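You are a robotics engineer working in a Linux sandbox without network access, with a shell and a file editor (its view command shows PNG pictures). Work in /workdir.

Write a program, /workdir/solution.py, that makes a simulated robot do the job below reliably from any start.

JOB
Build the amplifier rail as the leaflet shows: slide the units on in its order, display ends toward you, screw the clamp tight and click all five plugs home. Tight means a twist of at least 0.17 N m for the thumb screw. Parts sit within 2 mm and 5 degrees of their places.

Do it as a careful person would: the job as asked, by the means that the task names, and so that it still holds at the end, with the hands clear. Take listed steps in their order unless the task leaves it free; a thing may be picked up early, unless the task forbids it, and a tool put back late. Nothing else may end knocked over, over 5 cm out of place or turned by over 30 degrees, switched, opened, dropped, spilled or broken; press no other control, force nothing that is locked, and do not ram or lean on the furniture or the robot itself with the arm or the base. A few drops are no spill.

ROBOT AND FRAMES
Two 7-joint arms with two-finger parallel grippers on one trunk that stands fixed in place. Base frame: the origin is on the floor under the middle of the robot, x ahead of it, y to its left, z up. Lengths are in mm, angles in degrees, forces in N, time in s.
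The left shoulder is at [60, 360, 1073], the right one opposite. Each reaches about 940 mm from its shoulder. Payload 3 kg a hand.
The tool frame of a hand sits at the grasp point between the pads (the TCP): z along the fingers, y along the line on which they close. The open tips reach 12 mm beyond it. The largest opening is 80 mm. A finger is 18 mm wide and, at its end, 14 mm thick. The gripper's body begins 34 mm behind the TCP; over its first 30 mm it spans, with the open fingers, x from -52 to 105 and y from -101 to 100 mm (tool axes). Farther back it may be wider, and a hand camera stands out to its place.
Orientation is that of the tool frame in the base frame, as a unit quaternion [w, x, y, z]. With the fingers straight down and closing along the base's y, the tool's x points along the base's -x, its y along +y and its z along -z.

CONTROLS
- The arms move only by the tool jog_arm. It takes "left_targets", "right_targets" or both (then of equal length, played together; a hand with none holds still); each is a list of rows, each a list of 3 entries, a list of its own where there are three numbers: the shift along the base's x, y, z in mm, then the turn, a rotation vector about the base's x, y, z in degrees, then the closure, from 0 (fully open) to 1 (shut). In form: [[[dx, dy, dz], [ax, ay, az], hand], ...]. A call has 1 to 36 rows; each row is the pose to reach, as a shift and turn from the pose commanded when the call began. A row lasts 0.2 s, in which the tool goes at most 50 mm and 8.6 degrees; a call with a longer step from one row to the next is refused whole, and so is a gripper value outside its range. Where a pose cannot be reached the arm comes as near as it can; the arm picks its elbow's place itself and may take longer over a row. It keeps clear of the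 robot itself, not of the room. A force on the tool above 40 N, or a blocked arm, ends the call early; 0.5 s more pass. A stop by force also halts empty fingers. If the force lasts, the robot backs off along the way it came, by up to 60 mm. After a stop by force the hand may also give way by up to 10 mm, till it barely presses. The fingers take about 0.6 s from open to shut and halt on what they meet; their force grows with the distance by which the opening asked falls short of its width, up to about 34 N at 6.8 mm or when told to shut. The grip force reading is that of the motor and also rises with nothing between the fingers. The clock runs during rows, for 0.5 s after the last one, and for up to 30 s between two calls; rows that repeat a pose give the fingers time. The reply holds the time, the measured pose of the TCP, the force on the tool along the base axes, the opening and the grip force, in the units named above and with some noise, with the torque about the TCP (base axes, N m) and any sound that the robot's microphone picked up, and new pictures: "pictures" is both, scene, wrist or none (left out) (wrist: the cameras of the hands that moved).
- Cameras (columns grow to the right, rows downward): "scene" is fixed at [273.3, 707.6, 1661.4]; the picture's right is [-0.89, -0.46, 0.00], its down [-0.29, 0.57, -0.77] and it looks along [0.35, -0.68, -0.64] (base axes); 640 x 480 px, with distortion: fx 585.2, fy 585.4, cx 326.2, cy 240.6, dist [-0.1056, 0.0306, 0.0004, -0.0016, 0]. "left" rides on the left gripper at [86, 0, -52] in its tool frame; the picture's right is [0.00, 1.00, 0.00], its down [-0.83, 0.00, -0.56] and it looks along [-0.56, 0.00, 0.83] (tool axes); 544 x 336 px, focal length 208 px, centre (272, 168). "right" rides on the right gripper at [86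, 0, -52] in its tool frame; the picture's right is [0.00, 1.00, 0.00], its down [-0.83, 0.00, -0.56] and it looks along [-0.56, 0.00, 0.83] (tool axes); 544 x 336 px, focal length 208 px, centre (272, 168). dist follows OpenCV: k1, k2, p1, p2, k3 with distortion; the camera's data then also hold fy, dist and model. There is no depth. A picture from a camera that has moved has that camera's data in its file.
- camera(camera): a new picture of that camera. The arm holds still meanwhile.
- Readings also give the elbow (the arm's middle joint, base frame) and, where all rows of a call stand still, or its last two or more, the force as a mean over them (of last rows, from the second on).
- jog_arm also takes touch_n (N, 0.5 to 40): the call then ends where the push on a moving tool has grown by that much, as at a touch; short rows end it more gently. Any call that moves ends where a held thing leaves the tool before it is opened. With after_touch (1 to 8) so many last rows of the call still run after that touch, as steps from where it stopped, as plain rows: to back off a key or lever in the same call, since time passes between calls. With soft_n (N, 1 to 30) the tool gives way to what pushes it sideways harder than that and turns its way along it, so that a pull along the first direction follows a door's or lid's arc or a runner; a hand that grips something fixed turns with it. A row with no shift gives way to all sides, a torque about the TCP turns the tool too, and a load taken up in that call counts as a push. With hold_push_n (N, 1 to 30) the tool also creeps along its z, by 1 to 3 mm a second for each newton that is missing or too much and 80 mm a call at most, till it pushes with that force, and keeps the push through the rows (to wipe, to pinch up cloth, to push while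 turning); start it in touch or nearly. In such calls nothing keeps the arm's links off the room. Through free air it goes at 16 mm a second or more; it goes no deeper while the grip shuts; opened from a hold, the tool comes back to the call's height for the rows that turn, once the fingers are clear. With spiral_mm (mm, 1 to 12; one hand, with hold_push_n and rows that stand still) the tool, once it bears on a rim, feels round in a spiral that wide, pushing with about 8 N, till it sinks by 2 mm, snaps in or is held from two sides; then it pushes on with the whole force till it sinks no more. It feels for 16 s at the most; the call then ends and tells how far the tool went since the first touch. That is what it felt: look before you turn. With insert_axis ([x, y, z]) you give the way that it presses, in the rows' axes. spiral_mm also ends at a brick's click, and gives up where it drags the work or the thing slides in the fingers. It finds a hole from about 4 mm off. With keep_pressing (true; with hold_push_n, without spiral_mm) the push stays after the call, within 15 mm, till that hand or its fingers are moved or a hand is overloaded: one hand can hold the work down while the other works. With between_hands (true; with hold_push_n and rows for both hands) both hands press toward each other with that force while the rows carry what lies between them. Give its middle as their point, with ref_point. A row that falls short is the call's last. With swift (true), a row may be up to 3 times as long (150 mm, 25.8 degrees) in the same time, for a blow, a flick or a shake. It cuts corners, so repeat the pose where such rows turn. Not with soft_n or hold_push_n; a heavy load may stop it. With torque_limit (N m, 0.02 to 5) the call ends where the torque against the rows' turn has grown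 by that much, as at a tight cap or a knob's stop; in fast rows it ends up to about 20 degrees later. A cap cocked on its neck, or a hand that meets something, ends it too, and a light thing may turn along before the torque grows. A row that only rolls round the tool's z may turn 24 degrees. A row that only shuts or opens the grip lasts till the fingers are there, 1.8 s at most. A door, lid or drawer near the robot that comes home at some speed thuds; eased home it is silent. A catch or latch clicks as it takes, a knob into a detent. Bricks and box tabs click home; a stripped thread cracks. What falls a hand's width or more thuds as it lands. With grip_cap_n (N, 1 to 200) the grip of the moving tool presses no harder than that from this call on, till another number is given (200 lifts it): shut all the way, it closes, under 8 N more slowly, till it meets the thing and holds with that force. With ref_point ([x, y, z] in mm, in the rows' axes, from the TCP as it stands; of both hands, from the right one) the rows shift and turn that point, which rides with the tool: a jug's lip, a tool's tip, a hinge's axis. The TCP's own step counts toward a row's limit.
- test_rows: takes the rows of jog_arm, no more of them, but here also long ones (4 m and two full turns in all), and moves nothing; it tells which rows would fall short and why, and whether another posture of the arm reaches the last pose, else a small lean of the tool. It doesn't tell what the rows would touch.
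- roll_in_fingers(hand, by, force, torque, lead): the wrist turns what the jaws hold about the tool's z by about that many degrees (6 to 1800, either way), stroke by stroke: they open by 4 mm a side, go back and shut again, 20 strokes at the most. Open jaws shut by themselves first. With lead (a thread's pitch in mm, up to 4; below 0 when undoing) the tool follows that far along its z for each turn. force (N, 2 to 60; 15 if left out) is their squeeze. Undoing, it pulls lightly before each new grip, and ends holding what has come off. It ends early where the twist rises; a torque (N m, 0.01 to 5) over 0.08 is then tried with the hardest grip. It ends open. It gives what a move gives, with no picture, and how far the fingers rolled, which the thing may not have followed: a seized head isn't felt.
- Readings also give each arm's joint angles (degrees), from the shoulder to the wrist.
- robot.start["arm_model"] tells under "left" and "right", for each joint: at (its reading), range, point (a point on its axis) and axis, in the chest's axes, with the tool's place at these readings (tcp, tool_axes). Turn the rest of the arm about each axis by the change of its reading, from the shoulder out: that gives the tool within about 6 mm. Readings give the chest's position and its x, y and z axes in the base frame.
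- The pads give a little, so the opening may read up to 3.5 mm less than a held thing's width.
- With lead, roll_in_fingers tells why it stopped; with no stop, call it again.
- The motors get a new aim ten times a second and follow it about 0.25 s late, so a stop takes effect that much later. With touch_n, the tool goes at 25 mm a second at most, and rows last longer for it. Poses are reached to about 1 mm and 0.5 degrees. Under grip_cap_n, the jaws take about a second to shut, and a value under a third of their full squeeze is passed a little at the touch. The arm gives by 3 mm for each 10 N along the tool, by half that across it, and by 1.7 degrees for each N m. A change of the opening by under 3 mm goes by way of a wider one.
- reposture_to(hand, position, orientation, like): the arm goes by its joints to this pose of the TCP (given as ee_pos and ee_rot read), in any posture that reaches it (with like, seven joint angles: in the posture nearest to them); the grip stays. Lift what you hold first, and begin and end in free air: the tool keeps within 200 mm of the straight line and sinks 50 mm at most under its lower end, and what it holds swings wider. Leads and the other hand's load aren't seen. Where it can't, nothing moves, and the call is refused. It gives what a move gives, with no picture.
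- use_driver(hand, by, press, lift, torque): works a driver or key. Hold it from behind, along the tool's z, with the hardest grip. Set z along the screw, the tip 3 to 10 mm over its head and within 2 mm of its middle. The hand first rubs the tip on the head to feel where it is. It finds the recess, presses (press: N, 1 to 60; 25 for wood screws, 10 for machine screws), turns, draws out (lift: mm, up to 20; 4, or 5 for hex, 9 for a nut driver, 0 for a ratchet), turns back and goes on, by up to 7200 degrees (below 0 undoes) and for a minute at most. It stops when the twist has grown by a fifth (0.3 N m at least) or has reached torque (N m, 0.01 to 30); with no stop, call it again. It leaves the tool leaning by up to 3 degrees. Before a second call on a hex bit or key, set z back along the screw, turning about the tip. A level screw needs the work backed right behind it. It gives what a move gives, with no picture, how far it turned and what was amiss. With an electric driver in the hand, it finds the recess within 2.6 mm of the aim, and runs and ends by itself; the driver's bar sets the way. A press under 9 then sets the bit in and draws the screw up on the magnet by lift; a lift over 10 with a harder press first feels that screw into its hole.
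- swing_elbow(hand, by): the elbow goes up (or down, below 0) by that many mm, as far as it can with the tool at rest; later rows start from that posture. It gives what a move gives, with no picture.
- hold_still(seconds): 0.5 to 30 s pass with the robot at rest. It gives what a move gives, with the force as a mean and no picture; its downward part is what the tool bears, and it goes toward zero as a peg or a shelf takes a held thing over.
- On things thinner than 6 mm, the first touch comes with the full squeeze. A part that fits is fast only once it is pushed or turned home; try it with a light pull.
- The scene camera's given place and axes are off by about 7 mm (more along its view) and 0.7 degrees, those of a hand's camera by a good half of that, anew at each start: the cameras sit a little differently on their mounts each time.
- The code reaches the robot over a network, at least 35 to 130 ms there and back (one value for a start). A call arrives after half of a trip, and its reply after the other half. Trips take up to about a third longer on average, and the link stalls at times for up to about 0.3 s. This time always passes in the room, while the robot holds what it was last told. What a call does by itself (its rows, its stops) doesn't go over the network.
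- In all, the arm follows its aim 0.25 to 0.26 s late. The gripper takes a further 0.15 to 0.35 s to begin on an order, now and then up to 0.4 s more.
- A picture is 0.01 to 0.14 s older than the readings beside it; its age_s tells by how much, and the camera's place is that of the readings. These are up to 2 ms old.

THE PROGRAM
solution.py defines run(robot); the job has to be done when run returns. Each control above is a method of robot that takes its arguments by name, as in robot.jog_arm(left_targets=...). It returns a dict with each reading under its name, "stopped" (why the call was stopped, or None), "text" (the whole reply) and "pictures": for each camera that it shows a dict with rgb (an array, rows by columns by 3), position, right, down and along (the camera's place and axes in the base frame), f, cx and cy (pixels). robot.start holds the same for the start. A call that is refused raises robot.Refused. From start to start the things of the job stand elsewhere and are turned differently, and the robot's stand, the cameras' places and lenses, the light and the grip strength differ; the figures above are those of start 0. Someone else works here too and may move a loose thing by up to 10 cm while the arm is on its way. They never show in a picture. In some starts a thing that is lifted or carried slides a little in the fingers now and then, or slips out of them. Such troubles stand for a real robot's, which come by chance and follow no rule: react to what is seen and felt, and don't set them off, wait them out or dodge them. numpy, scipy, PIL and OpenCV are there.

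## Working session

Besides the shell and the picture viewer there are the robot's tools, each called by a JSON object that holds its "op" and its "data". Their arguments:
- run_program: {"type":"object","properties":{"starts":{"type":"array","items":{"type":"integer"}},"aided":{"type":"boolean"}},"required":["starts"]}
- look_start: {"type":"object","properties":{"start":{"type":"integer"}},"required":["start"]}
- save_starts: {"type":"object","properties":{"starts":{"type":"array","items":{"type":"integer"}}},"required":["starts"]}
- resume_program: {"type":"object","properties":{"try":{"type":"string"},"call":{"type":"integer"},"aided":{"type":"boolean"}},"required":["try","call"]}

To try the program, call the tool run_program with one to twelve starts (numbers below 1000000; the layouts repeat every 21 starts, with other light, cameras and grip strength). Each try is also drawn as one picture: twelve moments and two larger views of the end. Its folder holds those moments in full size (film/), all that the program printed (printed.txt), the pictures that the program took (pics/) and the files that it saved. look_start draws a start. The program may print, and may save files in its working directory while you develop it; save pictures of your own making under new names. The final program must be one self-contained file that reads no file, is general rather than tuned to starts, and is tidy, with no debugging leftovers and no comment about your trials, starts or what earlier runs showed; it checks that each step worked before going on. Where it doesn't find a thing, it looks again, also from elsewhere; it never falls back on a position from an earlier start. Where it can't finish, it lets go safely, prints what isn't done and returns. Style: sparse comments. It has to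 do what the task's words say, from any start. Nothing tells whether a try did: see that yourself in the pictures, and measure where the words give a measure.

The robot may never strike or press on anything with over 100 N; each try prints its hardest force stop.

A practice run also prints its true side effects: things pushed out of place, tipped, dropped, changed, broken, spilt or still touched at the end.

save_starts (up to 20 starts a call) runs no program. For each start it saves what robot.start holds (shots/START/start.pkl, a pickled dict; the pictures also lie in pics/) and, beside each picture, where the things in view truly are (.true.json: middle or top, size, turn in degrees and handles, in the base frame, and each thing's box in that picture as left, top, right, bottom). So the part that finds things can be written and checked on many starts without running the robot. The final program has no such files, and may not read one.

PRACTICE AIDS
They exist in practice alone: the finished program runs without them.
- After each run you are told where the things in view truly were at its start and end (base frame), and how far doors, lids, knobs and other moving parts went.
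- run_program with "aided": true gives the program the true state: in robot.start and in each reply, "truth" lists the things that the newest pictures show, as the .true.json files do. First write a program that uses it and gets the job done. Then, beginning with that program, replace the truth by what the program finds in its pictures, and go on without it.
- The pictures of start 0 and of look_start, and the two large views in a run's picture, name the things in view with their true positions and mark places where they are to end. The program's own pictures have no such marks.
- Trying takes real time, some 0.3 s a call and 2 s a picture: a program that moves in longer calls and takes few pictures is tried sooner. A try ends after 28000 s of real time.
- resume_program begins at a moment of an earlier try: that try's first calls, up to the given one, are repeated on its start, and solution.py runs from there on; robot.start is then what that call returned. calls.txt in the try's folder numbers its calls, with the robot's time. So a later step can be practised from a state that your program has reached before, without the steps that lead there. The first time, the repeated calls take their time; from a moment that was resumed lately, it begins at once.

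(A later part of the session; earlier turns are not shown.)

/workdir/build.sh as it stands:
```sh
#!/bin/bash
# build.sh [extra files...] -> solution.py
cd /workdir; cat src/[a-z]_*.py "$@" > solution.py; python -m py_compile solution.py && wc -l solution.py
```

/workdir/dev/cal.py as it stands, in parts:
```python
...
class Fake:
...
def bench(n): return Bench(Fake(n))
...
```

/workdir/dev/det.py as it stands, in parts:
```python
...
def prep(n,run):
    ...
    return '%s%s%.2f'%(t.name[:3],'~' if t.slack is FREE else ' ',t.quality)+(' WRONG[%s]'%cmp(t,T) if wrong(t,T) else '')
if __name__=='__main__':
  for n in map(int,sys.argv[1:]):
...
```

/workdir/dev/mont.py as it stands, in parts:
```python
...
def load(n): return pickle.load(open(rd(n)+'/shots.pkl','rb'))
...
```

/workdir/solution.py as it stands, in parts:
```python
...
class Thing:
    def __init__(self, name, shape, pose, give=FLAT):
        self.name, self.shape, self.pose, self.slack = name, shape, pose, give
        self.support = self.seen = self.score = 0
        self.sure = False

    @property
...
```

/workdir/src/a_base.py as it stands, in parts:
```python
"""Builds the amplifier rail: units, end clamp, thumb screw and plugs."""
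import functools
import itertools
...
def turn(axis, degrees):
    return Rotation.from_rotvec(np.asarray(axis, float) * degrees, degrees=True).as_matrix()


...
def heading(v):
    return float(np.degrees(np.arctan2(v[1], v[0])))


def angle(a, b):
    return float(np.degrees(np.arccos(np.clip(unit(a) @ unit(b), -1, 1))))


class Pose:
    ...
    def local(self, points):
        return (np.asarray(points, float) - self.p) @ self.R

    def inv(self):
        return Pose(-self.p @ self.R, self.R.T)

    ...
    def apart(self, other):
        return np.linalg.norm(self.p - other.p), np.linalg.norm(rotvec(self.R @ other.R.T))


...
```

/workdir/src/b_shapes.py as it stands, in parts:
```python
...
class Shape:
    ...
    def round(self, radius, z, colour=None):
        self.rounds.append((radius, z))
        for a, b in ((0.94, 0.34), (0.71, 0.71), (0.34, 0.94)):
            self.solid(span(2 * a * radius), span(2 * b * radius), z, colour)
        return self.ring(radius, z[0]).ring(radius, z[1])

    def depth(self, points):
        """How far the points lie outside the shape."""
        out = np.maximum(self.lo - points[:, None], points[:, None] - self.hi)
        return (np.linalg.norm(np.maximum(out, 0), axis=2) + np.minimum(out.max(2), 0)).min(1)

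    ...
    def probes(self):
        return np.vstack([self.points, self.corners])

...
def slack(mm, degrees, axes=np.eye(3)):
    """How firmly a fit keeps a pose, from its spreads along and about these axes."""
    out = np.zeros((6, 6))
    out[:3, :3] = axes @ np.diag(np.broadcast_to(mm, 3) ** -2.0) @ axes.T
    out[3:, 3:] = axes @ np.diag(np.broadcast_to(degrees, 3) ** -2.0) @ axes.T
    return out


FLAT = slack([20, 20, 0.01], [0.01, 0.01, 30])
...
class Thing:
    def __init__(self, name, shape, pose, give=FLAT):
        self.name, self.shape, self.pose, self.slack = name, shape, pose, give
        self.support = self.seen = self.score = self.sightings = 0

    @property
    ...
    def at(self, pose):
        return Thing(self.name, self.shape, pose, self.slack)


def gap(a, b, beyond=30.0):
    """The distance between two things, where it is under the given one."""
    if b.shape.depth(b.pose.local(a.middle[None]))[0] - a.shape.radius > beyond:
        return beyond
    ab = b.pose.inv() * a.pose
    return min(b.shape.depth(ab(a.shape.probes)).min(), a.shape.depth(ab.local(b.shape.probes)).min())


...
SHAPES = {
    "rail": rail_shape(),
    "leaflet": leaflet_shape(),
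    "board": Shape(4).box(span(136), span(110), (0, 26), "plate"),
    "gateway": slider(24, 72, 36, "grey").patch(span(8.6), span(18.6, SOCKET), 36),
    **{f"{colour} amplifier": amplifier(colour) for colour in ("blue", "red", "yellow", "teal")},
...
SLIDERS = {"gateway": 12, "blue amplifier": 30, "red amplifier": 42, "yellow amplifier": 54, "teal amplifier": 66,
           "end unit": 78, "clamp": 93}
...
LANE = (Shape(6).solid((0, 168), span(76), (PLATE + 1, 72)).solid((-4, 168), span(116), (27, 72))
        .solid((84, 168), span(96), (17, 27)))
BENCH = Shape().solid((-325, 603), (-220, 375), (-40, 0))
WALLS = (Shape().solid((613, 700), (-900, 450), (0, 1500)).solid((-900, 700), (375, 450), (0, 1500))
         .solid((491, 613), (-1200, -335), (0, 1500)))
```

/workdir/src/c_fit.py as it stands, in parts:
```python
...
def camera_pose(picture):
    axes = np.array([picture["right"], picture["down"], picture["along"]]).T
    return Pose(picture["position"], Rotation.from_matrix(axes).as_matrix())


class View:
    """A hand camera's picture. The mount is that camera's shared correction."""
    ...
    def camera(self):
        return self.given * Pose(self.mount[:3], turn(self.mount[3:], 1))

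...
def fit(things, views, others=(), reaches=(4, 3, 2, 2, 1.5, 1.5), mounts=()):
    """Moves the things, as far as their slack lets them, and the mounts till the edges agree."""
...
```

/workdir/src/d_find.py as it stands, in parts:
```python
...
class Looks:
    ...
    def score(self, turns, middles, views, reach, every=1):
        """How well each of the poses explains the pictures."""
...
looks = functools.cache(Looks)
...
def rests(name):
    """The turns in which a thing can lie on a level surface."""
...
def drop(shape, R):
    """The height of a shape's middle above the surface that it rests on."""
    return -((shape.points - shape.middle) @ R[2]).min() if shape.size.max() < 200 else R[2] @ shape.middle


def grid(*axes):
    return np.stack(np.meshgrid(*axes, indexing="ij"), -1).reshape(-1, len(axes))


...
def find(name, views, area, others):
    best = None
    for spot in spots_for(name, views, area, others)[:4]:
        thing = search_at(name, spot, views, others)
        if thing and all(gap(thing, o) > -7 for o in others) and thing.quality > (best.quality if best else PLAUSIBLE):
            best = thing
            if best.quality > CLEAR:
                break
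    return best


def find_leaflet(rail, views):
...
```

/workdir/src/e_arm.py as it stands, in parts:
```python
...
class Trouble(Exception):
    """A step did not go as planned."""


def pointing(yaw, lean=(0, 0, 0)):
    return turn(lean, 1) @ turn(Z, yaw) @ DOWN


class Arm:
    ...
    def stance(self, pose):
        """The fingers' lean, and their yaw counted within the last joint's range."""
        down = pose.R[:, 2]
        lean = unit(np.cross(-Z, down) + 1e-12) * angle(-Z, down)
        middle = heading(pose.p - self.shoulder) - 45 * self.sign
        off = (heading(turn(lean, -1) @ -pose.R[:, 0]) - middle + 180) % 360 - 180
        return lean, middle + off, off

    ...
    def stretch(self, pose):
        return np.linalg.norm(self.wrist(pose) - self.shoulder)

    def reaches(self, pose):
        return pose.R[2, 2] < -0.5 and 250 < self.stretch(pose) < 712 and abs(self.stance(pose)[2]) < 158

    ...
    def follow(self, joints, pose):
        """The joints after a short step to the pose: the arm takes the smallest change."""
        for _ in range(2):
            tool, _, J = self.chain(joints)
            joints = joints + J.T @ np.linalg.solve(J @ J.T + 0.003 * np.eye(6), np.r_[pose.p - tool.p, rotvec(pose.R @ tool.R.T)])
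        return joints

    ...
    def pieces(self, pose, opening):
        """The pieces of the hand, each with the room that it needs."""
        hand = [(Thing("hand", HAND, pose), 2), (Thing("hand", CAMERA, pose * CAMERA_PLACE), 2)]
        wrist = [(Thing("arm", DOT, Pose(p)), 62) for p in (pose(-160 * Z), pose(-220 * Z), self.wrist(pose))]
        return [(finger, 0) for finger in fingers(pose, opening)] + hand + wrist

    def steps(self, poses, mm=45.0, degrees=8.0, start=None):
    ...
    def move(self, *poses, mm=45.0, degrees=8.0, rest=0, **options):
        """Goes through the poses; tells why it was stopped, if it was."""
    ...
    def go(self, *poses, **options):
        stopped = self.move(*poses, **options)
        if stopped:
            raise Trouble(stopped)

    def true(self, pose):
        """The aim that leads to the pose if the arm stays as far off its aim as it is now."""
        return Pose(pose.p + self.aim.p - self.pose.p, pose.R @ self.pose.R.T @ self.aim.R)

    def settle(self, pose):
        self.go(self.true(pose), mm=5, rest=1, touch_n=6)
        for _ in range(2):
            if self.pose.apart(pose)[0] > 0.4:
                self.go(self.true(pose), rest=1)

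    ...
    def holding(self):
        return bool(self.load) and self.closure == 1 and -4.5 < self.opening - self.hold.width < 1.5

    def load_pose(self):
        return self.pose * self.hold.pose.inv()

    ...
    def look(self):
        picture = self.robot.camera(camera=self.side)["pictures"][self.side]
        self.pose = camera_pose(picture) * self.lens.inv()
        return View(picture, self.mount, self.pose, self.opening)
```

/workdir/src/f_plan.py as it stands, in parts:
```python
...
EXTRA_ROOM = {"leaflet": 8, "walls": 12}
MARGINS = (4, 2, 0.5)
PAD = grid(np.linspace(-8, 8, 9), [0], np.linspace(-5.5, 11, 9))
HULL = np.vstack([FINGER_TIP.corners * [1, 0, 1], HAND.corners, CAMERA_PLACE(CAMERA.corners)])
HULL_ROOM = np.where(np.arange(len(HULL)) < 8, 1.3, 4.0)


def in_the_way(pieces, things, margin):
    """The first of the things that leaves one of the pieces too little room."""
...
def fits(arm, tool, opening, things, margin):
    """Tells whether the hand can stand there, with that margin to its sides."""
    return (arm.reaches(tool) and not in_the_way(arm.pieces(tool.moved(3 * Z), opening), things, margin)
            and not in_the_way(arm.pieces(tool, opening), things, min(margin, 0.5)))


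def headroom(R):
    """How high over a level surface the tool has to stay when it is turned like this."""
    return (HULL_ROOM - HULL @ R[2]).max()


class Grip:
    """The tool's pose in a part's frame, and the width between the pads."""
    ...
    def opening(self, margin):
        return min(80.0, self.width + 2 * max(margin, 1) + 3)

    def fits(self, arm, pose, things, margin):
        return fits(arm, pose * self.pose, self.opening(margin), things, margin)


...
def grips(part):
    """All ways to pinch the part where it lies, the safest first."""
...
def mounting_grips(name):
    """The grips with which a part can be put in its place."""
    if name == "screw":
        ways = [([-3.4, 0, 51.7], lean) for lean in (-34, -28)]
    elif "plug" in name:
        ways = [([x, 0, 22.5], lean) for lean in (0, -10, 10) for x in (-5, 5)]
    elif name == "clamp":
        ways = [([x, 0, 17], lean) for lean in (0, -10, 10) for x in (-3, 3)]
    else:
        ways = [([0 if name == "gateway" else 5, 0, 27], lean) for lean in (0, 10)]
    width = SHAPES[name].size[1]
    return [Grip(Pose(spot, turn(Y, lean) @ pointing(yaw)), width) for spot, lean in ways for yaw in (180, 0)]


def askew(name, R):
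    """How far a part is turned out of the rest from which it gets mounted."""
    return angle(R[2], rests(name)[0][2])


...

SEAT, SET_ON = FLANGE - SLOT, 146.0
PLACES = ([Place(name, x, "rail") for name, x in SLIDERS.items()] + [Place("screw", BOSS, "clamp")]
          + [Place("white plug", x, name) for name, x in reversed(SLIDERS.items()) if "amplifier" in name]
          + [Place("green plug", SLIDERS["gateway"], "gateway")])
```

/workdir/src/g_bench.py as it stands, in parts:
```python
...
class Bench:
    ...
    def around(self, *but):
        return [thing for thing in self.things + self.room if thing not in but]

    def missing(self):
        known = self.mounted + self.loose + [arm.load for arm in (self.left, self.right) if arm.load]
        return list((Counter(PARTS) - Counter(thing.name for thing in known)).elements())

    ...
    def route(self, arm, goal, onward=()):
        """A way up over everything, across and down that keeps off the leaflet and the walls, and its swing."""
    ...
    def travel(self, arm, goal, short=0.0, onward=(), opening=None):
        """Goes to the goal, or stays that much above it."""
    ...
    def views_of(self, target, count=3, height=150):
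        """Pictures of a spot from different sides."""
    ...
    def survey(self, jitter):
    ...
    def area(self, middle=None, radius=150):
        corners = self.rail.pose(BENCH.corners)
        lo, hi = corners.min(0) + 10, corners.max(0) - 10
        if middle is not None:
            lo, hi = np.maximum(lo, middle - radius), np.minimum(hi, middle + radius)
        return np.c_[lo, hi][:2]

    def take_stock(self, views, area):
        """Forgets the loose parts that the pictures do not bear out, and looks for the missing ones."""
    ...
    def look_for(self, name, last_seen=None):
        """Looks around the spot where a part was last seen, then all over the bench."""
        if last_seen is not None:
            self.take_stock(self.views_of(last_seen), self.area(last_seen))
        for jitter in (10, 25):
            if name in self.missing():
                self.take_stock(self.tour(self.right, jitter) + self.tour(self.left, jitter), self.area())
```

```bash
cd /workdir; python - <<'E'
def sub(f,a,b):
    s=open(f).read(); assert a in s,(f,a); open(f,'w').write(s.replace(a,b,1))
sub('src/f_plan.py','MARGINS = (4, 2, 0.5)','MARGINS = (3, 1.5, 0.5)')
sub('src/f_plan.py','''def headroom(R):
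    """How high over a level surface the tool has to stay when it is turned like this."""
    return (HULL_ROOM - HULL @ R[2]).max()
''','''def headroom(R, pedestal=0.0):
    """How high over a level surface the tool has to stay when it is turned like this."""
    return (np.where(np.arange(len(HULL)) < 8, 1.3, 4.0 - pedestal) - HULL @ R[2]).max()
''')
sub('src/f_plan.py','HULL_ROOM = np.where(np.arange(len(HULL)) < 8, 1.3, 4.0)\n','')
sub('src/f_plan.py','ways = [([x, 0, 22.5], lean) for lean in (0, -10, 10) for x in (-5, 5)]','ways = [([x, 0, 22.5 + abs(lean) / 7], lean) for lean in (0, -10, 10) for x in (-5, 5)]')
sub('src/e_arm.py','''    """A step did not go as planned."""
''','''    """A step did not go as planned; the part, if one is given, has to be looked for again."""

    def __init__(self, text, part=None):
        super().__init__(text)
        self.part = part
''')
sub('src/b_shapes.py','self.support = self.seen = self.score = self.sightings = 0\n','self.support = self.seen = self.score = 0\n        self.trusted = False\n')
E
cat > src/h_handle.py <<'E'


# ---------------------------------------------------------------- handling loose parts

class Handler(Bench):
    """Plans how to take parts, and moves them to where they can be taken for mounting."""

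    def __init__(self, robot):
        super().__init__(robot)
        self.todo = list(PLACES)

    @property
    def lane(self):
        return Thing("lane", LANE, self.rail.pose)

    def seat(self, place, out=0.0, yaw=0.0):
        return self.rail.pose * place.pose(out, yaw)

    def assembly(self, places):
        return [Thing(place.name, SHAPES[place.name], self.seat(place)) for place in places]

    # planning

    @functools.cache
    def ways_in(self, place):
        """The grips and yaws that leave the right hand room all along the way into the place."""
        arm, things = self.right, self.fittings + self.room + self.assembly(PLACES[:PLACES.index(place)])
        for margin in (2.5, 1):
            ways = []
            for grip in mounting_grips(place.name):
                yaws = [yaw for yaw in place.yaws if all(
                    grip.fits(arm, self.seat(place, out, yaw), things, margin) for out in (place.released, place.length))]
                if yaws:
                    ways.append((grip, min(yaws, key=lambda yaw: abs(arm.stance(self.seat(place, 0, yaw) * grip.pose)[2]))))
            if ways:
                return ways
        return []

    def mounting(self, part, things, margin):
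        """The grips and yaws with which the part can go from where it lies into its place."""
        place = next(place for place in self.todo if place.name == part.name)
        return ((grip, yaw) for grip, yaw in self.ways_in(place) if grip.fits(self.right, part.pose, things, margin))

    def holds(self, part, ways, rest, pedestal, things, margin):
        """The arms and grips that can take the part and set it down in that rest."""
        tried = set()
        for grip in ways:
            R = rest @ grip.pose.R
            height = drop(part.shape, rest) + rest[2] @ (grip.pose.p - part.shape.middle)
            if R[2, 2] > -0.55 or abs(R[2, 1]) > 0.35 or height < headroom(R, pedestal - margin) - 0.01:
                continue
            for arm in (self.right, self.left):
                kind = (arm, *np.round(R.ravel(), 1))
                if kind not in tried and grip.fits(arm, part.pose, things, margin):
                    tried.add(kind)
                    yield arm, grip

    def spots(self, part, pedestal):
        """Where a part can be set down: on the plug board, or at the roomiest spots of the bench."""
        if pedestal:
            return self.fittings[-1].pose([[x, 0, pedestal] for x in (0, -30, 30)])
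        points, out = self.rail.pose(grid(np.arange(-240, 520, 15), np.arange(-150, 150, 15), [0])), []
        things = [thing for thing in self.around(part) + [self.lane] if thing.name != "bench"]
        room = np.min([thing.shape.depth(thing.pose.local(points + 12 * Z)) for thing in things], 0)
        far = np.maximum(np.linalg.norm((points - self.right.shoulder)[:, :2], axis=1) - 720, 0)
        for i in np.argsort(0.04 * np.linalg.norm(points - part.middle, axis=1) + 0.3 * far - np.minimum(room, 80)):
            if len(out) < 16 and all(np.linalg.norm(points[i] - spot) > 50 for spot in out):
                out.append(points[i])
        return out

    def landings(self, arm, part, grip, rest, spots, margin):
        """The part as it would lie where the hand can set it down in that rest."""
        things = self.around(part)
        for spot in spots:
            beside = [thing for thing in things + [self.lane] if thing.shape.depth(thing.pose.local([spot]))[0] > 0.5]
            turns = [turn(Z, yaw) @ rest for yaw in range(0, 360, 20)]
            poses = [Pose(spot + drop(part.shape, R) * Z - R @ part.shape.middle, R) for R in turns]
            for pose in sorted(poses, key=lambda pose: abs(arm.stance(pose * grip.pose)[2])):
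                moved = Thing(part.name, part.shape, pose)
                if grip.fits(arm, pose, things, margin) and not in_the_way([(moved, 12)], beside, 0):
                    yield moved

    def plan_shift(self, part, margin):
        """An arm, a grip and a new pose from which the part is ready for mounting, or nearer to being so."""
        things, ways, now = self.around(part), grips(part), askew(part.name, part.pose.R)
        ranked = sorted(rests(part.name), key=lambda rest: askew(part.name, rest))
        spots = {pedestal: self.spots(part, pedestal) for pedestal in ((0,) if part.name == "screw" else (0, BOARD_TOP))}
        later = things + [self.lane]

        def ready(moved):
            return any(self.mounting(moved, later, MARGINS[0]))

        def turnable(moved):
            better, ways = [rest for rest in ranked if askew(part.name, rest) < now - 30], grips(moved)
            return not better or any(any(self.holds(moved, ways, rest, max(spots), things, MARGINS[0])) for rest in better)

        for low, high, good in ((-1, 1, ready), (-1, now - 30, bool), (now - 30, now + 30, turnable)):
            for rest, pedestal in itertools.product(ranked, spots):
                if not low < askew(part.name, rest) < high or pedestal and askew(part.name, rest) > now - 30:
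                    continue
                for arm, grip in itertools.islice(self.holds(part, ways, rest, pedestal, things, margin), 8):
                    if self.route(arm, part.pose * grip.pose):
                        for moved in itertools.islice(self.landings(arm, part, grip, rest, spots[pedestal], margin), 60):
                            if good(moved) and self.route(arm, moved.pose * grip.pose):
                                return arm, grip, moved.pose
        return None

    # taking and setting down

    def grasp(self, arm, part, grip, margin):
        self.travel(arm, part.pose * grip.pose, 45, opening=grip.opening(margin))
        view, others = self.look(arm), [thing for thing in self.things if thing is not part]
        seen = Thing(part.name, part.shape, part.pose, FLAT if part.slack is FLAT else slack([2, 2, 0.6], 2))
        fit([seen], [view], others, (4, 3, 2, 2, 1.5, 1.5))
        if rate(seen, [view]) > 0.6 and seen.pose.apart(part.pose)[0] < 5:
            part.pose = seen.pose
        elif not part.trusted:
            raise Trouble(f"the {part.name} is not where it was", part)
        part.trusted, tool = False, part.pose * grip.pose
        arm.go(tool.moved(28 * Z), mm=10, rest=1)
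        arm.settle(tool.moved(24 * Z))
        if arm.move(arm.true(tool), mm=3, rest=1, touch_n=4) and arm.pose.apart(tool)[0] > 2:
            arm.move(arm.aim.moved(30 * Z), mm=5)
            raise Trouble(f"the fingers met something by the {part.name}", part)
        arm.grip(0)
        arm.load, arm.hold = part, Grip(grip.pose * Pose(tool.local(arm.pose.p) * [1, 0, 1]), grip.width)
        self.loose.remove(part)
        if not arm.holding():
            raise Trouble(f"the {part.name} is not between the fingers")

    def pick(self, arm, part, grip, margin):
        self.grasp(arm, part, grip, margin)
        arm.go(arm.aim.moved(15 * Z), mm=4, touch_n=10)

    def check_hold(self, arm):
        """Finds how the part sits in the fingers now."""
        view, part = arm.look(), arm.load
        part.pose, part.slack = arm.load_pose(), slack([3, 0.15, 3], [2, 5, 1], arm.pose.R)
        fit([part], [view], self.things, (6, 4, 3, 2, 2, 1.5))
        if not arm.holding() or part.support < 0.25:
            raise Trouble(f"the {part.name} does not sit right in the fingers")
        arm.hold.pose = part.pose.inv() * arm.pose
        return view

    def let_go(self, arm):
        part, part.pose = arm.load, arm.load_pose()
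        arm.grip(arm.hold.opening(MARGINS[1]))
        arm.load = None
        arm.move(arm.aim.moved(45 * Z), mm=8)
        return part

    def put_down(self, arm, pose):
        self.travel(arm, pose * arm.hold.pose, 14)
        self.check_hold(arm)
        if not arm.hold.fits(arm, pose, self.around(), -1.5):
            raise Trouble(f"the {arm.load.name} has turned in the fingers")
        self.lower(arm, pose)

    def lower(self, arm, pose):
        arm.settle((pose * arm.hold.pose).moved(6 * Z))
        arm.move(arm.aim.moved(-12 * Z), mm=1, touch_n=2)
        part = self.let_go(arm)
        self.loose.append(Thing(part.name, part.shape, Pose([*part.pose.p[:2], pose.p[2]], pose.R)))

    def put_away(self, arm):
        """Sets the held part down at a free spot, as upright as the grip allows."""
        part, grip = arm.load, arm.hold
        for rest in sorted(rests(part.name), key=lambda rest: askew(part.name, rest)):
            if (rest @ grip.pose.R)[2, 2] < -0.5:
                for raised in (0, 4, 10):
                    spots = [spot + raised * Z for spot in self.spots(part, 0)]
                    for moved in self.landings(arm, part, grip, rest, spots, MARGINS[-1]):
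                        if self.route(arm, moved.pose * grip.pose):
                            self.travel(arm, moved.pose * grip.pose, 14)
                            return self.lower(arm, moved.pose.moved(-raised * Z))
        raise Trouble(f"there is no room to put the {part.name} down")

    def shift(self, part, margins=MARGINS):
        for margin in margins:
            plan = self.plan_shift(part, margin)
            if plan:
                arm, grip, pose = plan
                self.pick(arm, part, grip, margin)
                self.put_down(arm, pose)
                return True
        return False

    def clear_lane(self):
        """Moves away the parts that would be in the way of the assembly or hemmed in by it."""
        due, built = self.todo[0], self.assembly(self.todo)
        for _ in range(2):
            for part in sorted(self.loose, key=lambda part: gap(part, self.lane, 70)):
                room, things = gap(part, self.lane, 70), self.around(part)
                if part.name == due.name and part is self.candidates(due)[0]:
                    continue
                small = due.name in SLIDERS and part.name not in SLIDERS
                if room < 3 or small and room < 70 and not any(self.mounting(part, things + built, MARGINS[0])):
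                    self.shift(part, MARGINS if room < 3 else MARGINS[:2])

    def candidates(self, place):
        return sorted((part for part in self.loose if part.name == place.name), key=lambda part: gap(part, self.lane, 500))

    def fetch(self, place):
        """Gets a part for the place into the right hand, and tells with which yaw it is to go in."""
        for _ in range(7):
            if not self.candidates(place):
                self.look_for(place.name)
            if not self.candidates(place):
                raise Trouble(f"no {place.name} was found")
            self.clear_lane()
            part = self.candidates(place)[0]
            for margin in MARGINS:
                for grip, yaw in self.mounting(part, self.around(part), margin):
                    if self.route(self.right, part.pose * grip.pose) and self.route(self.right, self.seat(place, place.length, yaw) * grip.pose):
                        self.pick(self.right, part, grip, margin)
                        return yaw
                if self.shift(part, [margin]):
                    break
            else:
                near = sorted((other for other in self.loose if other is not part), key=lambda other: gap(other, part, 100))
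                if not any(self.shift(other) for other in near if gap(other, part, 100) < 100):
                    raise Trouble(f"the {part.name} cannot be gripped where it lies", part)
        raise Trouble(f"the {place.name} could not be made ready")
E
cat > src/i_job.py <<'E'


# ---------------------------------------------------------------- the job

class Job(Handler):
    def __init__(self, robot):
        super().__init__(robot)
        self.started = None

    def offset(self, place, pose):
        return self.rail.pose.local(pose.p) - place.home

    def align(self, views):
        """Fits the rail anew, with all that is on it, as the hand sees it from here."""
        before, held = self.rail.pose, [self.right.load] if self.right.load else []
        rail = Thing("rail", self.rail.shape, before, slack([1, 1, 0.01], [0.01, 0.01, 0.15]))
        fit([rail], views, self.things[1:] + held, (3, 2, 1.5, 1.5))
        if rail.support > 0.2:
            for thing in [self.rail] + self.mounted:
                thing.pose = rail.pose * before.inv() * thing.pose

    def seen_in(self, place, views):
        """The place's part, fitted where the pictures show it best along its way in."""
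        shape = SHAPES[place.name]
        poses = [self.seat(place, out) for out in np.arange(0, place.length + 0.5)]
        scores = looks(shape).score(np.array([p.R for p in poses]), np.array([p(shape.middle) for p in poses]), views, 1)
        part = Thing(place.name, shape, poses[scores.argmax()], slack(0.5 + 3 * place.out, 1.5, self.rail.pose.R))
        fit([part], views, self.fittings + self.mounted, (3, 2, 1.5, 1.5))
        rate(part, views)
        return part

    def confirm(self, place, out=0.0, tolerance=1.5):
        """Looks whether the part that was just let go is where it should be."""
        views = [self.look(self.right)]
        self.align(views)
        part = self.seen_in(place, views)
        if part.quality < 0.6 or np.linalg.norm(self.offset(place, part.pose) - out * place.out) > tolerance:
            raise Trouble(f"the {place} is not in its place", part)
        return part

    def take(self, place):
        """Gets the part into the right hand, over its place or where it already is on its way in."""
        arm, part, self.started = self.right, self.started, None
        if part:
            grip = next(grip for grip, yaw in self.ways_in(place) if yaw == 0)
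            self.grasp(arm, part, grip, MARGINS[-1])
            return 0, False
        yaw = self.fetch(place)
        mouth = self.seat(place, place.length, yaw)
        self.travel(arm, mouth * arm.hold.pose, 14, onward=[self.seat(place, place.released, yaw) * arm.hold.pose])
        self.align([self.check_hold(arm)])
        return yaw, True

    # units and clamp

    def set_on(self, place, yaw):
        arm = self.right
        for aside in (0, 0, 0.8, -0.8):
            mouth = self.seat(place, place.length, yaw).moved(aside * self.rail.pose.R[:, 1])
            arm.settle(mouth.moved(9 * Z) * arm.hold.pose)
            arm.move(arm.aim.moved(-13 * Z), mm=1, touch_n=2)
            if self.offset(place, arm.load_pose())[2] < 2.5:
                return arm.go(arm.aim.moved(0.4 * Z))
            arm.go(arm.aim.moved(8 * Z), mm=3)
            self.align([self.check_hold(arm)])
        raise Trouble(f"the {place.name} does not go onto the rail")

    def slide(self, place, yaw):
        arm = self.right
        for _ in range(3):
            left, along = self.offset(place, arm.load_pose())[0], self.rail.pose.R[:, 0]
            if left < 7 or not arm.move(arm.aim.moved((6 - left) * along), mm=4, touch_n=10):
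                arm.move(arm.aim.moved(-11 * along), mm=0.5, touch_n=8)
            self.align([self.check_hold(arm)])
            left = self.offset(place, arm.load_pose())[0]
            if left < 1.4:
                return
            arm.move(arm.true(self.seat(place, min(left + 4, place.length), yaw).moved(0.3 * Z) * arm.hold.pose), mm=1, touch_n=10)
        arm.move(arm.aim.moved((place.length - left - 4) * along), mm=4, touch_n=12)
        raise Trouble(f"the {place.name} sticks on the rail")

    def slide_on(self, place):
        yaw, in_the_air = self.take(place)
        if in_the_air:
            self.set_on(place, yaw)
        self.slide(place, yaw)
        self.let_go(self.right)
        return self.confirm(place)

    # screw and plugs

    def over_hole(self, place, yaw):
        """Holds the part just over its hole, as both are seen in one picture."""
        arm, base = self.right, next(thing for thing in self.mounted if thing.name == place.base)
        arm.settle(self.seat(place, place.length + 5, yaw) * arm.hold.pose)
        view = self.check_hold(arm)
        self.align([view])
        seen = Thing(base.name, base.shape, base.pose, slack([0.7, 0.7, 0.1], [0.1, 0.1, 0.4]))
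        fit([seen], [view], [thing for thing in self.things if thing is not base] + [arm.load], (2, 1.5, 1.5))
        hole = seen.pose([0, 0, 0]) + place.home[1] * self.rail.pose.R[:, 1]
        mouth = self.seat(place, place.length + 2, yaw)
        arm.settle(Pose([*hole[:2], mouth.p[2]], mouth.R) * arm.hold.pose)

    def feel_in(self, force):
        arm = self.right
        arm.move(arm.aim, rest=2, hold_push_n=force, spiral_mm=3.5, insert_axis=[0, 0, -1])

    def plug_in(self, place):
        arm, (yaw, in_the_air) = self.right, self.take(place)
        for attempt in range(3):
            if in_the_air or attempt:
                self.over_hole(place, yaw)
            if attempt:
                self.feel_in(20)
            else:
                arm.move(arm.aim.moved(-(self.offset(place, arm.load_pose())[2] + 6) * Z), mm=0.7, touch_n=20)
            if "snap" in arm.text or "click" in arm.text or self.offset(place, arm.load_pose())[2] < 2 and self.resists():
                arm.go(arm.true(self.seat(place, 0, yaw) * arm.hold.pose) if False else arm.pose)
                self.let_go(arm)
                return self.confirm(place)
            arm.go(arm.pose.moved(8 * Z), mm=2, touch_n=8)
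        raise Trouble(f"the {place} does not click home")

    def resists(self):
        """Tells whether the held part stays put under a light pull."""
        arm, start = self.right, self.right.pose
        arm.move(start.moved(1.5 * Z), mm=0.5, rest=3)
        fast = arm.force[2] < -2.5
        arm.move(start)
        return fast

    def stand_screw(self, place):
        arm, (yaw, _) = self.right, self.take(place)
        for attempt in range(3):
            self.over_hole(place, yaw)
            if attempt:
                self.feel_in(6)
            else:
                arm.move(arm.aim.moved(-21 * Z), mm=1, touch_n=3)
            if self.offset(place, arm.load_pose())[2] < place.length - 8:
                return self.let_go(arm)
            arm.go(arm.aim.moved(8 * Z), mm=2, touch_n=8)
        raise Trouble("the screw does not go into the clamp")

    def screw_tight(self, place):
        arm = self.right
        if self.started:
            self.loose.remove(self.started)
        else:
            self.stand_screw(place)
        self.started, screw = None, Thing("screw", SHAPES["screw"], self.seat(place, place.released))
        self.loose.append(screw)
        middle = arm.stance(Pose(screw.pose.p, pointing(0)))
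        yaw = middle[1] - middle[2]

        def head(yaw):
            return Pose([*self.seat(place).p[:2], screw.pose.p[2] + 55], pointing(yaw))

        self.travel(arm, head(yaw), 35, onward=[head(yaw + 80), head(yaw - 80)], opening=40)
        self.loose.remove(screw)
        screw = self.confirm(place, place.released, 8)
        arm.settle(head(yaw).moved(18 * Z))
        slips = 0
        for _ in range(9):
            left = self.offset(place, screw.pose)[2]
            arm.go(arm.true(head(arm.stance(arm.aim)[1])), mm=3, touch_n=5)
            torque = 0.28 if slips < 2 else 0.22
            reply = self.robot.roll_in_fingers(hand=arm.side, by=float(np.clip(360 * left + 150, 150, 1100)), force=60,
                                               torque=torque, lead=1.0 if left > 0.5 else 0.01)
            arm.aim = arm.take(reply) and arm.pose
            arm.closure = 1 - arm.opening / 80
            screw = self.confirm(place, place.released, 8)
            seated = self.offset(place, screw.pose)[2] < 1.5
            if "rose to the torque" in arm.text and seated:
                arm.go(arm.aim.moved(45 * Z), mm=10)
                return screw
            slips += seated and left < 0.7
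        raise Trouble("the screw does not get tight", screw)

    # the whole

    def recover(self, trouble):
        """Empties the hands and finds out where the part in question is now."""
        lost, place = [trouble.part] if trouble.part else [], self.todo[0]
        for arm in (self.left, self.right):
            start = arm.aim = arm.pose
            if arm.holding():
                if not arm.move(start.moved(25 * Z), mm=2, touch_n=6) and arm.holding():
                    self.put_away(arm)
                    continue
                arm.move(start, mm=2, touch_n=6)
            if arm.load:
                lost.append(self.let_go(arm))
        for part in lost:
            self.loose = [other for other in self.loose if other is not part]
            views = self.views_of(part.middle)
            self.take_stock(views, self.area(part.middle))
            if part.name == place.name and gap(part, self.lane, 40) < 40:
                inside = self.seen_in(place, views)
                rivals = [other for other in self.loose if other.name == part.name and gap(other, inside) < 0]
                if (rivals or part.name in self.missing()) and inside.quality > max([0.75] + [other.quality - 0.15 for other in rivals]):
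                    self.loose = [other for other in self.loose if other not in rivals] + [inside]
                    self.started = inside
            if part.name in self.missing():
                self.look_for(part.name)
            for other in self.loose:
                other.trusted |= other.name == part.name and np.linalg.norm(other.middle - part.middle) < 3

    def insist(self, step, tries):
        trouble = None
        for attempt in range(tries):
            try:
                if trouble and self.fittings[2:]:
                    self.recover(trouble)
                return step(attempt)
            except Trouble as error:
                print("Trying again:", error)
                trouble = error
        raise trouble

    def build(self):
        self.insist(lambda attempt: self.survey(15 * attempt), 3)
        while self.todo:
            place = self.todo[0]
            step = self.slide_on if place.name in SLIDERS else self.screw_tight if place.name == "screw" else self.plug_in
            self.mounted.append(self.insist(lambda _: step(place), 10))
            self.todo.pop(0)

    def leave(self):
        for arm in (self.left, self.right):
            with contextlib.suppress(Trouble):
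                if arm.holding():
                    self.recover(Trouble(""))
            with contextlib.suppress(Trouble):
                if arm.load:
                    self.let_go(arm)
                self.travel(arm, arm.home)


def run(robot):
    job = Job(robot)
    try:
        job.build()
    except (Trouble, robot.Refused) as trouble:
        print("Gave up:", trouble)
    job.leave()
    print("Not done: " + ", ".join(map(str, job.todo)) if job.todo else "The rail is built.")
E
sed -i 's/^import functools$/import contextlib\nimport functools/' src/a_base.py
sed -i 's/^SEAT, SET_ON = FLANGE - SLOT, 146.0/SEAT, SET_ON, BOARD_TOP = FLANGE - SLOT, 146.0, 26.0/' src/f_plan.py
python - <<'E'
s=open('/workdir/src/i_job.py').read()
s=s.replace("arm.go(arm.true(self.seat(place, 0, yaw) * arm.hold.pose) if False else arm.pose)","arm.go(arm.pose)")
open('/workdir/src/i_job.py','w').write(s)
E
cat > dev/hook.py <<'E'


# ======== development hooks (not part of the final program)
import pickle, time, sys, traceback
np.set_printoptions(suppress=True, linewidth=170, precision=2)
TAG = ['']; COUNT = [0]; CLOCK = [0]; JOB = []; T0 = time.time(); LOGF = open('log.txt', 'w'); DEPTH = [0]
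def log(*a):
    print('%6.0f' % CLOCK[0], '  ' * DEPTH[0], *a, file=LOGF, flush=True)
def loc(p):
    return JOB[0].rail.pose.local(p).round(1) if JOB and JOB[0].rail else np.round(p, 1)
def desc(t):
    if isinstance(t, Thing): return '%s@%s yaw%.0f tilt%.0f q%.2f/%.2f' % (t.name, loc(t.middle), heading(t.pose.R[:, 0]), angle(t.pose.R[:, 2], Z), t.score, t.support)
    if isinstance(t, Arm): return t.side
    if isinstance(t, Grip): return 'grip%s z%s w%.0f' % (t.pose.p.round(1), t.pose.R[:, 2].round(2), t.width)
    if isinstance(t, Pose): return 'pose%s' % loc(t.p)
    if isinstance(t, View): return 'view'
    if isinstance(t, (list, tuple)): return '[' + ', '.join(desc(x) for x in t[:3]) + ']'
    return str(t)
def _look(self):
    shot = self.robot.camera(camera=self.side); picture = shot["pictures"][self.side]
    self.pose = camera_pose(picture) * self.lens.inv()
    p = {k: picture[k] for k in ('position', 'right', 'down', 'along', 'f', 'cx', 'cy')}
    j = JOB[0]; dump = lambda ts: [(t.name, t.pose.p, t.pose.R) for t in ts]
    p.update(png=cv2.imencode('.png', picture['rgb'])[1], name=TAG[0], hand=self.side, tcp=self.pose.p, R=self.pose.R, truth=shot.get('truth'), opening=self.opening, mount=self.mount.copy(), elbow=self.elbow, joints=self.joints,
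             fittings=dump(j.fittings), mounted=dump(j.mounted), loose=dump(j.loose), load=dump([self.load.at(self.load_pose())] if self.load else []))
    with open('shots.pk', 'ab') as f: pickle.dump(p, f)
    if TAG[0] not in ('survey', 'find_rail'): log('pic', COUNT[0])
    COUNT[0] += 1
    return View(picture, self.mount, self.pose, self.opening)
Arm.look = _look
_take = Arm.take
def take(self, reply):
    _take(self, reply); CLOCK[0] = reply.get('clock', 0)
    extra = [l for l in reply['text'].split('\n') if l.startswith(('stopped', 'heard', 'fingers', 'went', 'felt')) or not l.startswith(('left_', 'right_', 'chest', 'clock', 'truth')) and 'joints allow' not in l]
    if JOB and extra: log('>', self.side[0], loc(self.pose.p), 'load', loc(self.load_pose().p) if self.load else '', 'F', self.force, 'w', self.opening, 'elbow', loc(self.elbow)[0], '|', ' '.join(extra)[:260])
    return reply
Arm.take = take
def trace(cls, name, after=None):
    f = getattr(cls, name)
    def g(self, *a, **k):
        old, t0 = TAG[0], time.process_time(); TAG[0] = name
        log(name, *[desc(x) for x in a]); DEPTH[0] += 1
        try:
            r = f(self, *a, **k)
            if r is not None or after: log('=', desc(r), after(self, *a) if after else '', '%.0fs' % (time.process_time() - t0))
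            return r
        except Trouble as e:
            log('!!', e); raise
        finally:
            TAG[0] = old; DEPTH[0] -= 1
    setattr(cls, name, g)
stock = lambda s, *a: '\n' + '\n'.join('           ' + desc(t) for t in s.things[:3] + s.loose) + ' missing %s mounts %s %s' % (s.missing(), s.right.mount, s.left.mount)
for n in ('slide_on', 'screw_tight', 'plug_in', 'set_on', 'slide', 'stand_screw', 'recover', 'plan_shift', 'put_down', 'put_away', 'look_for', 'feel_in', 'resists', 'seen_in', 'survey', 'views_of'): trace(Job, n)
trace(Job, 'take_stock', stock); trace(Arm, 'tuck', lambda s, *a: 'elbow %s' % loc(s.elbow))
trace(Job, 'grasp', lambda s, arm, *a: 'w %.1f F %s' % (arm.opening, arm.force))
trace(Job, 'check_hold', lambda s, arm: '%s %s w %.1f' % (desc(arm.load), desc(arm.hold), arm.opening))
trace(Job, 'align', lambda s, *a: '%s %.2f' % (s.rail.pose.p, heading(s.rail.pose.R[:, 0])))
trace(Job, 'over_hole', lambda s, *a: 'load %s' % loc(s.right.load_pose().p))
_rate = rate
def rate(thing, views):
    q = _rate(thing, views)
    if TAG[0] == 'grasp': log('seen', desc(thing))
    return q
_init = Job.__init__
def init(self, robot):
    _init(self, robot); JOB[:] = [self]
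Job.__init__ = init
_run = run
def run(robot):
    try: _run(robot)
    except Exception: print(traceback.format_exc()[-1500:]); log(traceback.format_exc())
    print('sim %.0f s, real %.0f s, cpu %.0f s, %d pics' % (CLOCK[0], time.time() - T0, time.process_time(), COUNT[0]))
E
./build.sh dev/hook.py; cd dev; cat > t5.py <<'E'
# offline planning test from the survey pictures
from det import *
import os
def job(n):
    f='/tmp/stock%d.pk'%n
    if not os.path.exists(f):
        S,b,V,T=prep(n,23 if n==3 else 24); b.fittings.append(find_leaflet(b.rail,V)); b.fittings.append(find('board',V,b.area(),b.fittings)); b.take_stock(V,b.area())
        pickle.dump([(t.name,t.pose.p,t.pose.R) for t in b.things],open(f,'wb'))
    j=Job(Fake(n)); T=[Thing(a,SHAPES[a],Pose(p,R)) for a,p,R in pickle.load(open(f,'rb'))]
    j.rail=T[0]; j.fittings=T[:3]; j.loose=T[3:]; j.room=[Thing("bench", BENCH, j.rail.pose), Thing("walls", WALLS, j.rail.pose)]
    return j
def fake(j,out):
    d=lambda t:'%s%s/%.0f'%(t.name[:3],j.rail.pose.local(t.middle).round().astype(int).tolist(),askew(t.name,t.pose.R))
    def pick(arm,part,grip,margin):
        j.loose.remove(part); arm.load,arm.hold=part,grip; out.append('%s %s m%s lean%.0f'%(arm.side[0],d(part),margin,angle((part.pose*grip.pose).R[:,2],-Z)))
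    def put(arm,pose):
        t=Thing(arm.load.name,arm.load.shape,pose); j.loose.append(t); arm.load=None; out[-1]='SHIFT '+out[-1]+'->'+d(t)
    j.pick,j.put_down=pick,put
if __name__=='__main__':
  for n in map(int,sys.argv[1:]):
    j=job(n); out=[]; fake(j,out); t0=time.time()
    print(n,'ways',[len(j.ways_in(p)) for p in PLACES],'%.0fs'%(time.time()-t0))
    for p in PLACES:
        t0=time.time()
        try: j.fetch(p)
        except Trouble as e: out.append('FAIL %s'%e); j.loose.remove(j.candidates(p)[0])
        if time.time()-t0>3: out.append('(%.0fs)'%(time.time()-t0))
        j.right.load=None; j.mounted+=j.assembly([p]); j.todo.pop(0)
    print('   '+' | '.join(o for o in out if not (o.startswith('r ') and o.endswith('m3 lean0'))),flush=True)
E
(python t5.py 1 3 4 5 > /tmp/a.txt 2>&1 & python t5.py 6 8 9 10 > /tmp/b.txt 2>&1; wait); cat /tmp/a.txt /tmp/b.txt
```

```text
1726 solution.py
1 ways [2, 2, 4, 4, 4, 4, 4, 4, 12, 12, 12, 12, 12] 5s
   SHIFT r whi[89, 37, 18]/0 m3 lean15->whi[-45, -150, 12]/0 | SHIFT r whi[89, 37, 18]/0 m3 lean15->whi[285, -135, 12]/0 | SHIFT r whi[76, 81, 12]/0 m3 lean0->whi[375, -150, 12]/0 | SHIFT l gre[-69, 93, 12]/0 m3 lean15->gre[-120, -135, 12]/0 | r cla[463, 95, 10]/0 m3 lean10 | r scr[-200, -136, 9]/0 m3 lean45
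3 ways [4, 4, 4, 4, 4, 4, 4, 4, 12, 12, 12, 12, 12] 5s
   SHIFT r whi[27, -37, 18]/0 m3 lean30->whi[-105, -150, 12]/0 | SHIFT r tea[113, -86, 19]/0 m3 lean0->tea[105, -150, 19]/0 | SHIFT r scr[-48, 65, 9]/0 m1.5 lean15->scr[-195, -150, 9]/0 | r cla[225, -146, 10]/0 m3 lean10 | r scr[-195, -150, 9]/0 m3 lean45 | SHIFT l whi[-160, 81, 12]/0 m3 lean15->whi[-165, -150, 12]/0 | r gre[-250, -49, 12]/0 m3 lean10
4 ways [2, 4, 4, 4, 4, 4, 4, 4, 12, 12, 12, 12, 6] 5s
   SHIFT r whi[95, -59, 12]/0 m3 lean0->whi[480, -15, 12]/0 | SHIFT l whi[-55, 31, 12]/0 m3 lean15->whi[-225, -150, 12]/0 | (12s) | SHIFT r red[300, 14, 19]/0 m3 lean0->red[285, -135, 19]/0 | SHIFT r yel[492, -130, 19]/0 m3 lean15->yel[495, -135, 19]/0 | SHIFT r yel[495, -135, 19]/0 m3 lean15->yel[495, -135, 19]/0 | SHIFT r yel[495, -135, 19]/0 m3 lean15->yel[495, -135, 19]/0 | SHIFT r yel[495, -135, 19]/0 m3 lean15->yel[495, -135, 19]/0 | SHIFT r yel[495, -135, 19]/0 m3 lean15->yel[495, -135, 19]/0 | SHIFT r yel[495, -135, 19]/0 m3 lean15->yel[495, -135, 19]/0 | SHIFT r yel[495, -135, 19]/0 m3 lean15->yel[495, -135, 19]/0 | FAIL the yellow amplifier could not be made ready | (22s) | SHIFT r scr[-91, -151, 9]/0 m3 lean0->scr[60, -150, 9]/0 | r scr[60, -150, 9]/0 m3 lean45 | SHIFT r whi[480, -15, 12]/0 m3 lean0->whi[480, -15, 12]/0 | SHIFT r whi[480, -15, 12]/0 m3 lean0->whi[480, -15, 12]/0 | SHIFT r whi[480, -15, 12]/0 m3 lean0->whi[480, -15, 12]/0 | SHIFT r whi[480, -15, 12]/0 m3 lean0->whi[480, -15, 12]/0 | SHIFT r whi[480, -15, 12]/0 m3 lean0->whi[480, -15, 12]/0 | SHIFT r whi[480, -15, 12]/0 m3 lean0->whi[480, -15, 12]/0 | SHIFT r whi[480, -15, 12]/0 m3 lean0->whi[480, -15, 12]/0 | FAIL the white plug could not be made ready | (80s) | SHIFT r gre[-150, -96, 12]/0 m3 lean0->gre[-120, -150, 12]/0 | r gre[-120, -150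, 12]/0 m3 lean10
5 ways [4, 4, 4, 4, 4, 4, 8, 4, 12, 12, 12, 12, 12] 6s
   SHIFT r gre[132, -2, 29]/8 m3 lean4->gre[15, -150, 12]/0 | SHIFT r scr[198, 47, 9]/0 m3 lean0->scr[345, 45, 9]/0 | SHIFT r red[400, 214, 19]/0 m3 lean45->red[510, 30, 19]/0 | r scr[345, 45, 9]/0 m3 lean45 | SHIFT l whi[-143, 89, 12]/0 m3 lean15->whi[-120, -150, 12]/0 | SHIFT l whi[-243, 41, 12]/0 m3 lean0->whi[-225, -150, 12]/0
6 ways [2, 2, 4, 4, 4, 4, 4, 4, 12, 12, 12, 12, 12] 4s
   SHIFT r scr[125, 34, 15]/0 m1.5 lean15->scr[-75, -150, 9]/0 | SHIFT r whi[131, -82, 5]/90 m3 lean0->whi[120, -150, 5]/90 | r cla[353, -163, 10]/0 m3 lean10 | r scr[-75, -150, 9]/0 m3 lean45 | SHIFT r whi[-81, 92, 12]/0 m3 lean30->whi[-30, -135, 12]/0 | SHIFT r whi[120, -150, 5]/90 m3 lean45->whi[-139, -8, 38]/0 | r whi[-139, -8, 38]/0 m3 lean10 | SHIFT l whi[-226, 20, 12]/0 m3 lean0->whi[-60, -150, 12]/0
8 ways [2, 4, 4, 4, 4, 4, 8, 4, 12, 12, 12, 12, 8] 4s
   SHIFT r gat[120, 61, 18]/0 m3 lean15->gat[150, -150, 18]/0 | FAIL the end unit cannot be gripped where it lies | r scr[13, -113, 9]/0 m3 lean45 | SHIFT r whi[-160, -86, 5]/90 m3 lean45->whi[-128, 20, 38]/0 | SHIFT l whi[-128, 20, 38]/0 m3 lean0->whi[-75, -135, 12]/0 | SHIFT r whi[-160, -86, 5]/90 m3 lean45->whi[-128, 20, 38]/0 | SHIFT l whi[-128, 20, 38]/0 m3 lean0->whi[-75, -135, 12]/0 | SHIFT r whi[-160, -86, 5]/90 m3 lean45->whi[-128, 20, 38]/0 | SHIFT l whi[-128, 20, 38]/0 m3 lean0->whi[-75, -135, 12]/0 | SHIFT r whi[-160, -86, 5]/90 m3 lean45->whi[-128, 20, 38]/0 | SHIFT l whi[-128, 20, 38]/0 m3 lean0->whi[-75, -120, 12]/0 | r gre[54, -109, 12]/0 m3 lean10
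9 ways [4, 4, 4, 4, 4, 4, 8, 4, 12, 12, 12, 12, 12] 6s
   SHIFT r end[172, -79, 18]/0 m3 lean0->end[165, -150, 18]/0 | SHIFT r scr[119, 56, 11]/8 m3 lean0->scr[-75, -120, 9]/0 | SHIFT r whi[47, 46, 18]/0 m3 lean0->whi[-195, -150, 12]/0 | SHIFT r whi[47, 46, 18]/0 m3 lean0->whi[390, 15, 12]/0 | SHIFT r whi[198, 29, 12]/0 m3 lean0->whi[360, -135, 12]/0 | r scr[-75, -120, 9]/0 m3 lean45
10 ways [4, 4, 4, 4, 4, 4, 4, 4, 12, 12, 12, 12, 12] 5s
   SHIFT r whi[44, 0, 23]/18 m3 lean6->whi[165, -150, 12]/0 | SHIFT r yel[97, 63, 19]/0 m3 lean0->yel[315, 45, 19]/0 | SHIFT r whi[16, 77, 12]/0 m3 lean0->whi[-210, -150, 12]/0 | r cla[330, -104, 10]/0 m3 lean10 | SHIFT r scr[-106, -159, 9]/0 m3 lean0->scr[75, -150, 9]/0 | r scr[75, -150, 9]/0 m3 lean45 | SHIFT r whi[-89, -78, 12]/0 m3 lean0->whi[-105, -150, 12]/0
```

```bash
cd /workdir; python - <<'E'
def sub(f,a,b):
    s=open(f).read(); assert a in s,(f,a); open(f,'w').write(s.replace(a,b,1))
sub('src/b_shapes.py','return np.vstack([self.points, self.corners])','return np.vstack([self.points, self.corners, (self.lo + self.hi) / 2])')
sub('src/d_find.py','all(gap(thing, o) > -7 for o in others)','all(gap(thing, o) > (-7 if o.name == "rail" else -3) for o in others)')
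E
cd dev; rm /tmp/stock{1,8,9}.pk; cat > t6.py <<'E'
from t5 import *
j=job(4); a=j.right; print(a.model['range'])
for p in PLACES[-3:]:
  for g,yaw in j.ways_in(p)[:6]:
    t=j.seat(p,p.length,yaw)*g.pose; r=j.route(a,t)
    q=a.joints
    for s in a.steps([t]): q=a.follow(q,s)
    print(p,desc if 0 else '',g.pose.p,round(a.stretch(t)),np.round(a.stance(t)[1:]),r and r[1],q.round())
j=job(8); a=j.right; t=[t for t in j.loose if t.name=='end unit'][0]; print(t.pose.p,heading(t.pose.R[:,1]),j.rail.pose.local(j.fittings[1].pose([[-210,0,0],[210,0,0]])))
seen=set()
for g in grips(t):
    tool=t.pose*g.pose; k=tuple(tool.R.round(1).ravel())
    if a.stretch(tool)<735 and (k not in seen or a.reaches(tool)and np.random.rand()<.1):
        seen.add(k); b=in_the_way(a.pieces(tool,g.opening(1)),j.around(t),0.5); r=j.route(a,tool)
        print(g.pose.p.round(),g.width,tool.R[:,2].round(2),round(a.stretch(tool)),np.round(a.stance(tool)[1:]),b and b.name,r and r[1])
E
python t6.py
```

```text
[[-164.0, 164.0], [-99.0, 99.0], [-164.0, 164.0], [6.0, 174.0], [-164.0, 164.0], [-33.0, 179.0], [-209.0, 119.0]]
white plug in the red amplifier  [-5.   0.  22.5] 705 [90. 24.] 0 [ 17.  67.   8.  50.  -8.  63. -66.]
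white plug in the red amplifier  [-5.   0.  22.5] 701 [90. 25.] 0 [ 16.  66.   8.  53.  -8.  62. -67.]
white plug in the red amplifier  [ 5.   0.  22.5] 701 [90. 25.] 0 [ 16.  66.   8.  53.  -8.  62. -67.]
white plug in the red amplifier  [ 5.   0.  22.5] 705 [90. 24.] 0 [ 17.  67.   8.  50.  -8.  63. -66.]
white plug in the red amplifier  [-5.          0.         23.92857143] 690 [ -90. -155.] 0 [ 15.  62.   7.  60.   4.  55. 105.]
white plug in the red amplifier  [-5.          0.         23.92857143] 690 [90. 25.] 0 [ 15.  62.   7.  60.   4.  55. -75.]
white plug in the blue amplifier  [-5.   0.  22.5] 709 [90. 23.] 0 [ 18.  69.   8.  47.  -8.  65. -65.]
white plug in the blue amplifier  [-5.   0.  22.5] 706 [90. 24.] 0 [ 17.  67.   8.  50.  -8.  63. -66.]
white plug in the blue amplifier  [ 5.   0.  22.5] 706 [90. 24.] 0 [ 17.  67.   8.  50.  -8.  63. -66.]
white plug in the blue amplifier  [ 5.   0.  22.5] 709 [90. 23.] 0 [ 18.  69.   8.  47.  -8.  65. -65.]
white plug in the blue amplifier  [-5.          0.         23.92857143] 694 [ -90. -156.] 0 [ 16.  64.   7.  57.   4.  56. 106.]
white plug in the blue amplifier  [-5.          0.         23.92857143] 694 [90. 24.] 0 [ 15.  64.   7.  58.   3.  56. -73.]
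green plug in the gateway  [-5.          0.         23.92857143] 700 [ -90. -158.] 0 [ 17.  66.   7.  54.   3.  57. 108.]
green plug in the gateway  [-5.          0.         23.92857143] 700 [90. 22.] 0 [ 16.  66.   8.  54.   3.  57. -72.]
green plug in the gateway  [ 5.          0.         23.92857143] 704 [90. 22.] 0 [ 17.  67.   8.  51.   2.  58. -71.]
green plug in the gateway  [-5.          0.         23.92857143] 704 [90. 22.] 0 [ 17.  67.   8.  51.   2.  58. -71.]
green plug in the gateway  [ 5.          0.         23.92857143] 700 [90. 22.] 0 [ 16.  66.   8.  54.   3.  57. -72.]
green plug in the gateway  [ 5.          0.         23.92857143] 700 [ -90. -158.] 0 [ 17.  66.   7.  54.   3.  57. 108.]
[ 941.77291093 -393.62817314  739.99977248] -106.73270424052988 [[-124.17726607  118.07756861   -0.00411275]
 [ 295.47613807  135.13688719    0.00255697]]
[-0.  0. 21.] 72.0 [ 0.48 -0.14 -0.87] 727 [163. 120.] leaflet None
[-0.  0. 21.] 72.0 [ 0.48 -0.14 -0.87] 727 [-17. -60.] leaflet None
[ 3.  0. 21.] 72.0 [ 0.62 -0.19 -0.77] 712 [163. 120.] leaflet None
[ 3.  0. 21.] 72.0 [ 0.68 -0.2  -0.71] 709 [163. 120.] leaflet None
[-0.  0. 30.] 72.0 [ 0.62 -0.19 -0.77] 713 [-17. -60.] leaflet None
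[ 3.  0. 21.] 72.0 [ 0.73 -0.22 -0.64] 708 [163. 120.] leaflet None
[ 6.  0. 30.] 72.0 [ 0.62 -0.19 -0.77] 707 [-17. -60.] leaflet None
[ 3.  0. 33.] 72.0 [ 0.62 -0.19 -0.77] 709 [163. 120.] leaflet None
[ 3.  0. 21.] 72.0 [ 0.78 -0.24 -0.57] 708 [163. 120.] leaflet None
[10.  0. 28.] 72.0 [ 0.62 -0.19 -0.77] 704 [163. 120.] leaflet None
[-3. -0. 28.] 72.0 [ 0.73 -0.22 -0.64] 712 [163. 121.] leaflet None
[ 3. -0. 39.] 72.0 [ 0.68 -0.2  -0.71] 704 [-17. -60.] leaflet None
[-0.  0. 39.] 72.0 [ 0.68 -0.2  -0.71] 707 [-17. -60.] leaflet None
[10. -0. 33.] 72.0 [ 0.73 -0.22 -0.64] 698 [163. 120.] leaflet None
[-0.  0. 42.] 72.0 [ 0.62 -0.19 -0.77] 710 [-17. -60.] leaflet None
[13.  0. 28.] 72.0 [ 0.73 -0.22 -0.64] 697 [163. 120.] leaflet None
[13. -0. 33.] 72.0 [ 0.78 -0.24 -0.57] 696 [163. 120.] leaflet None
```

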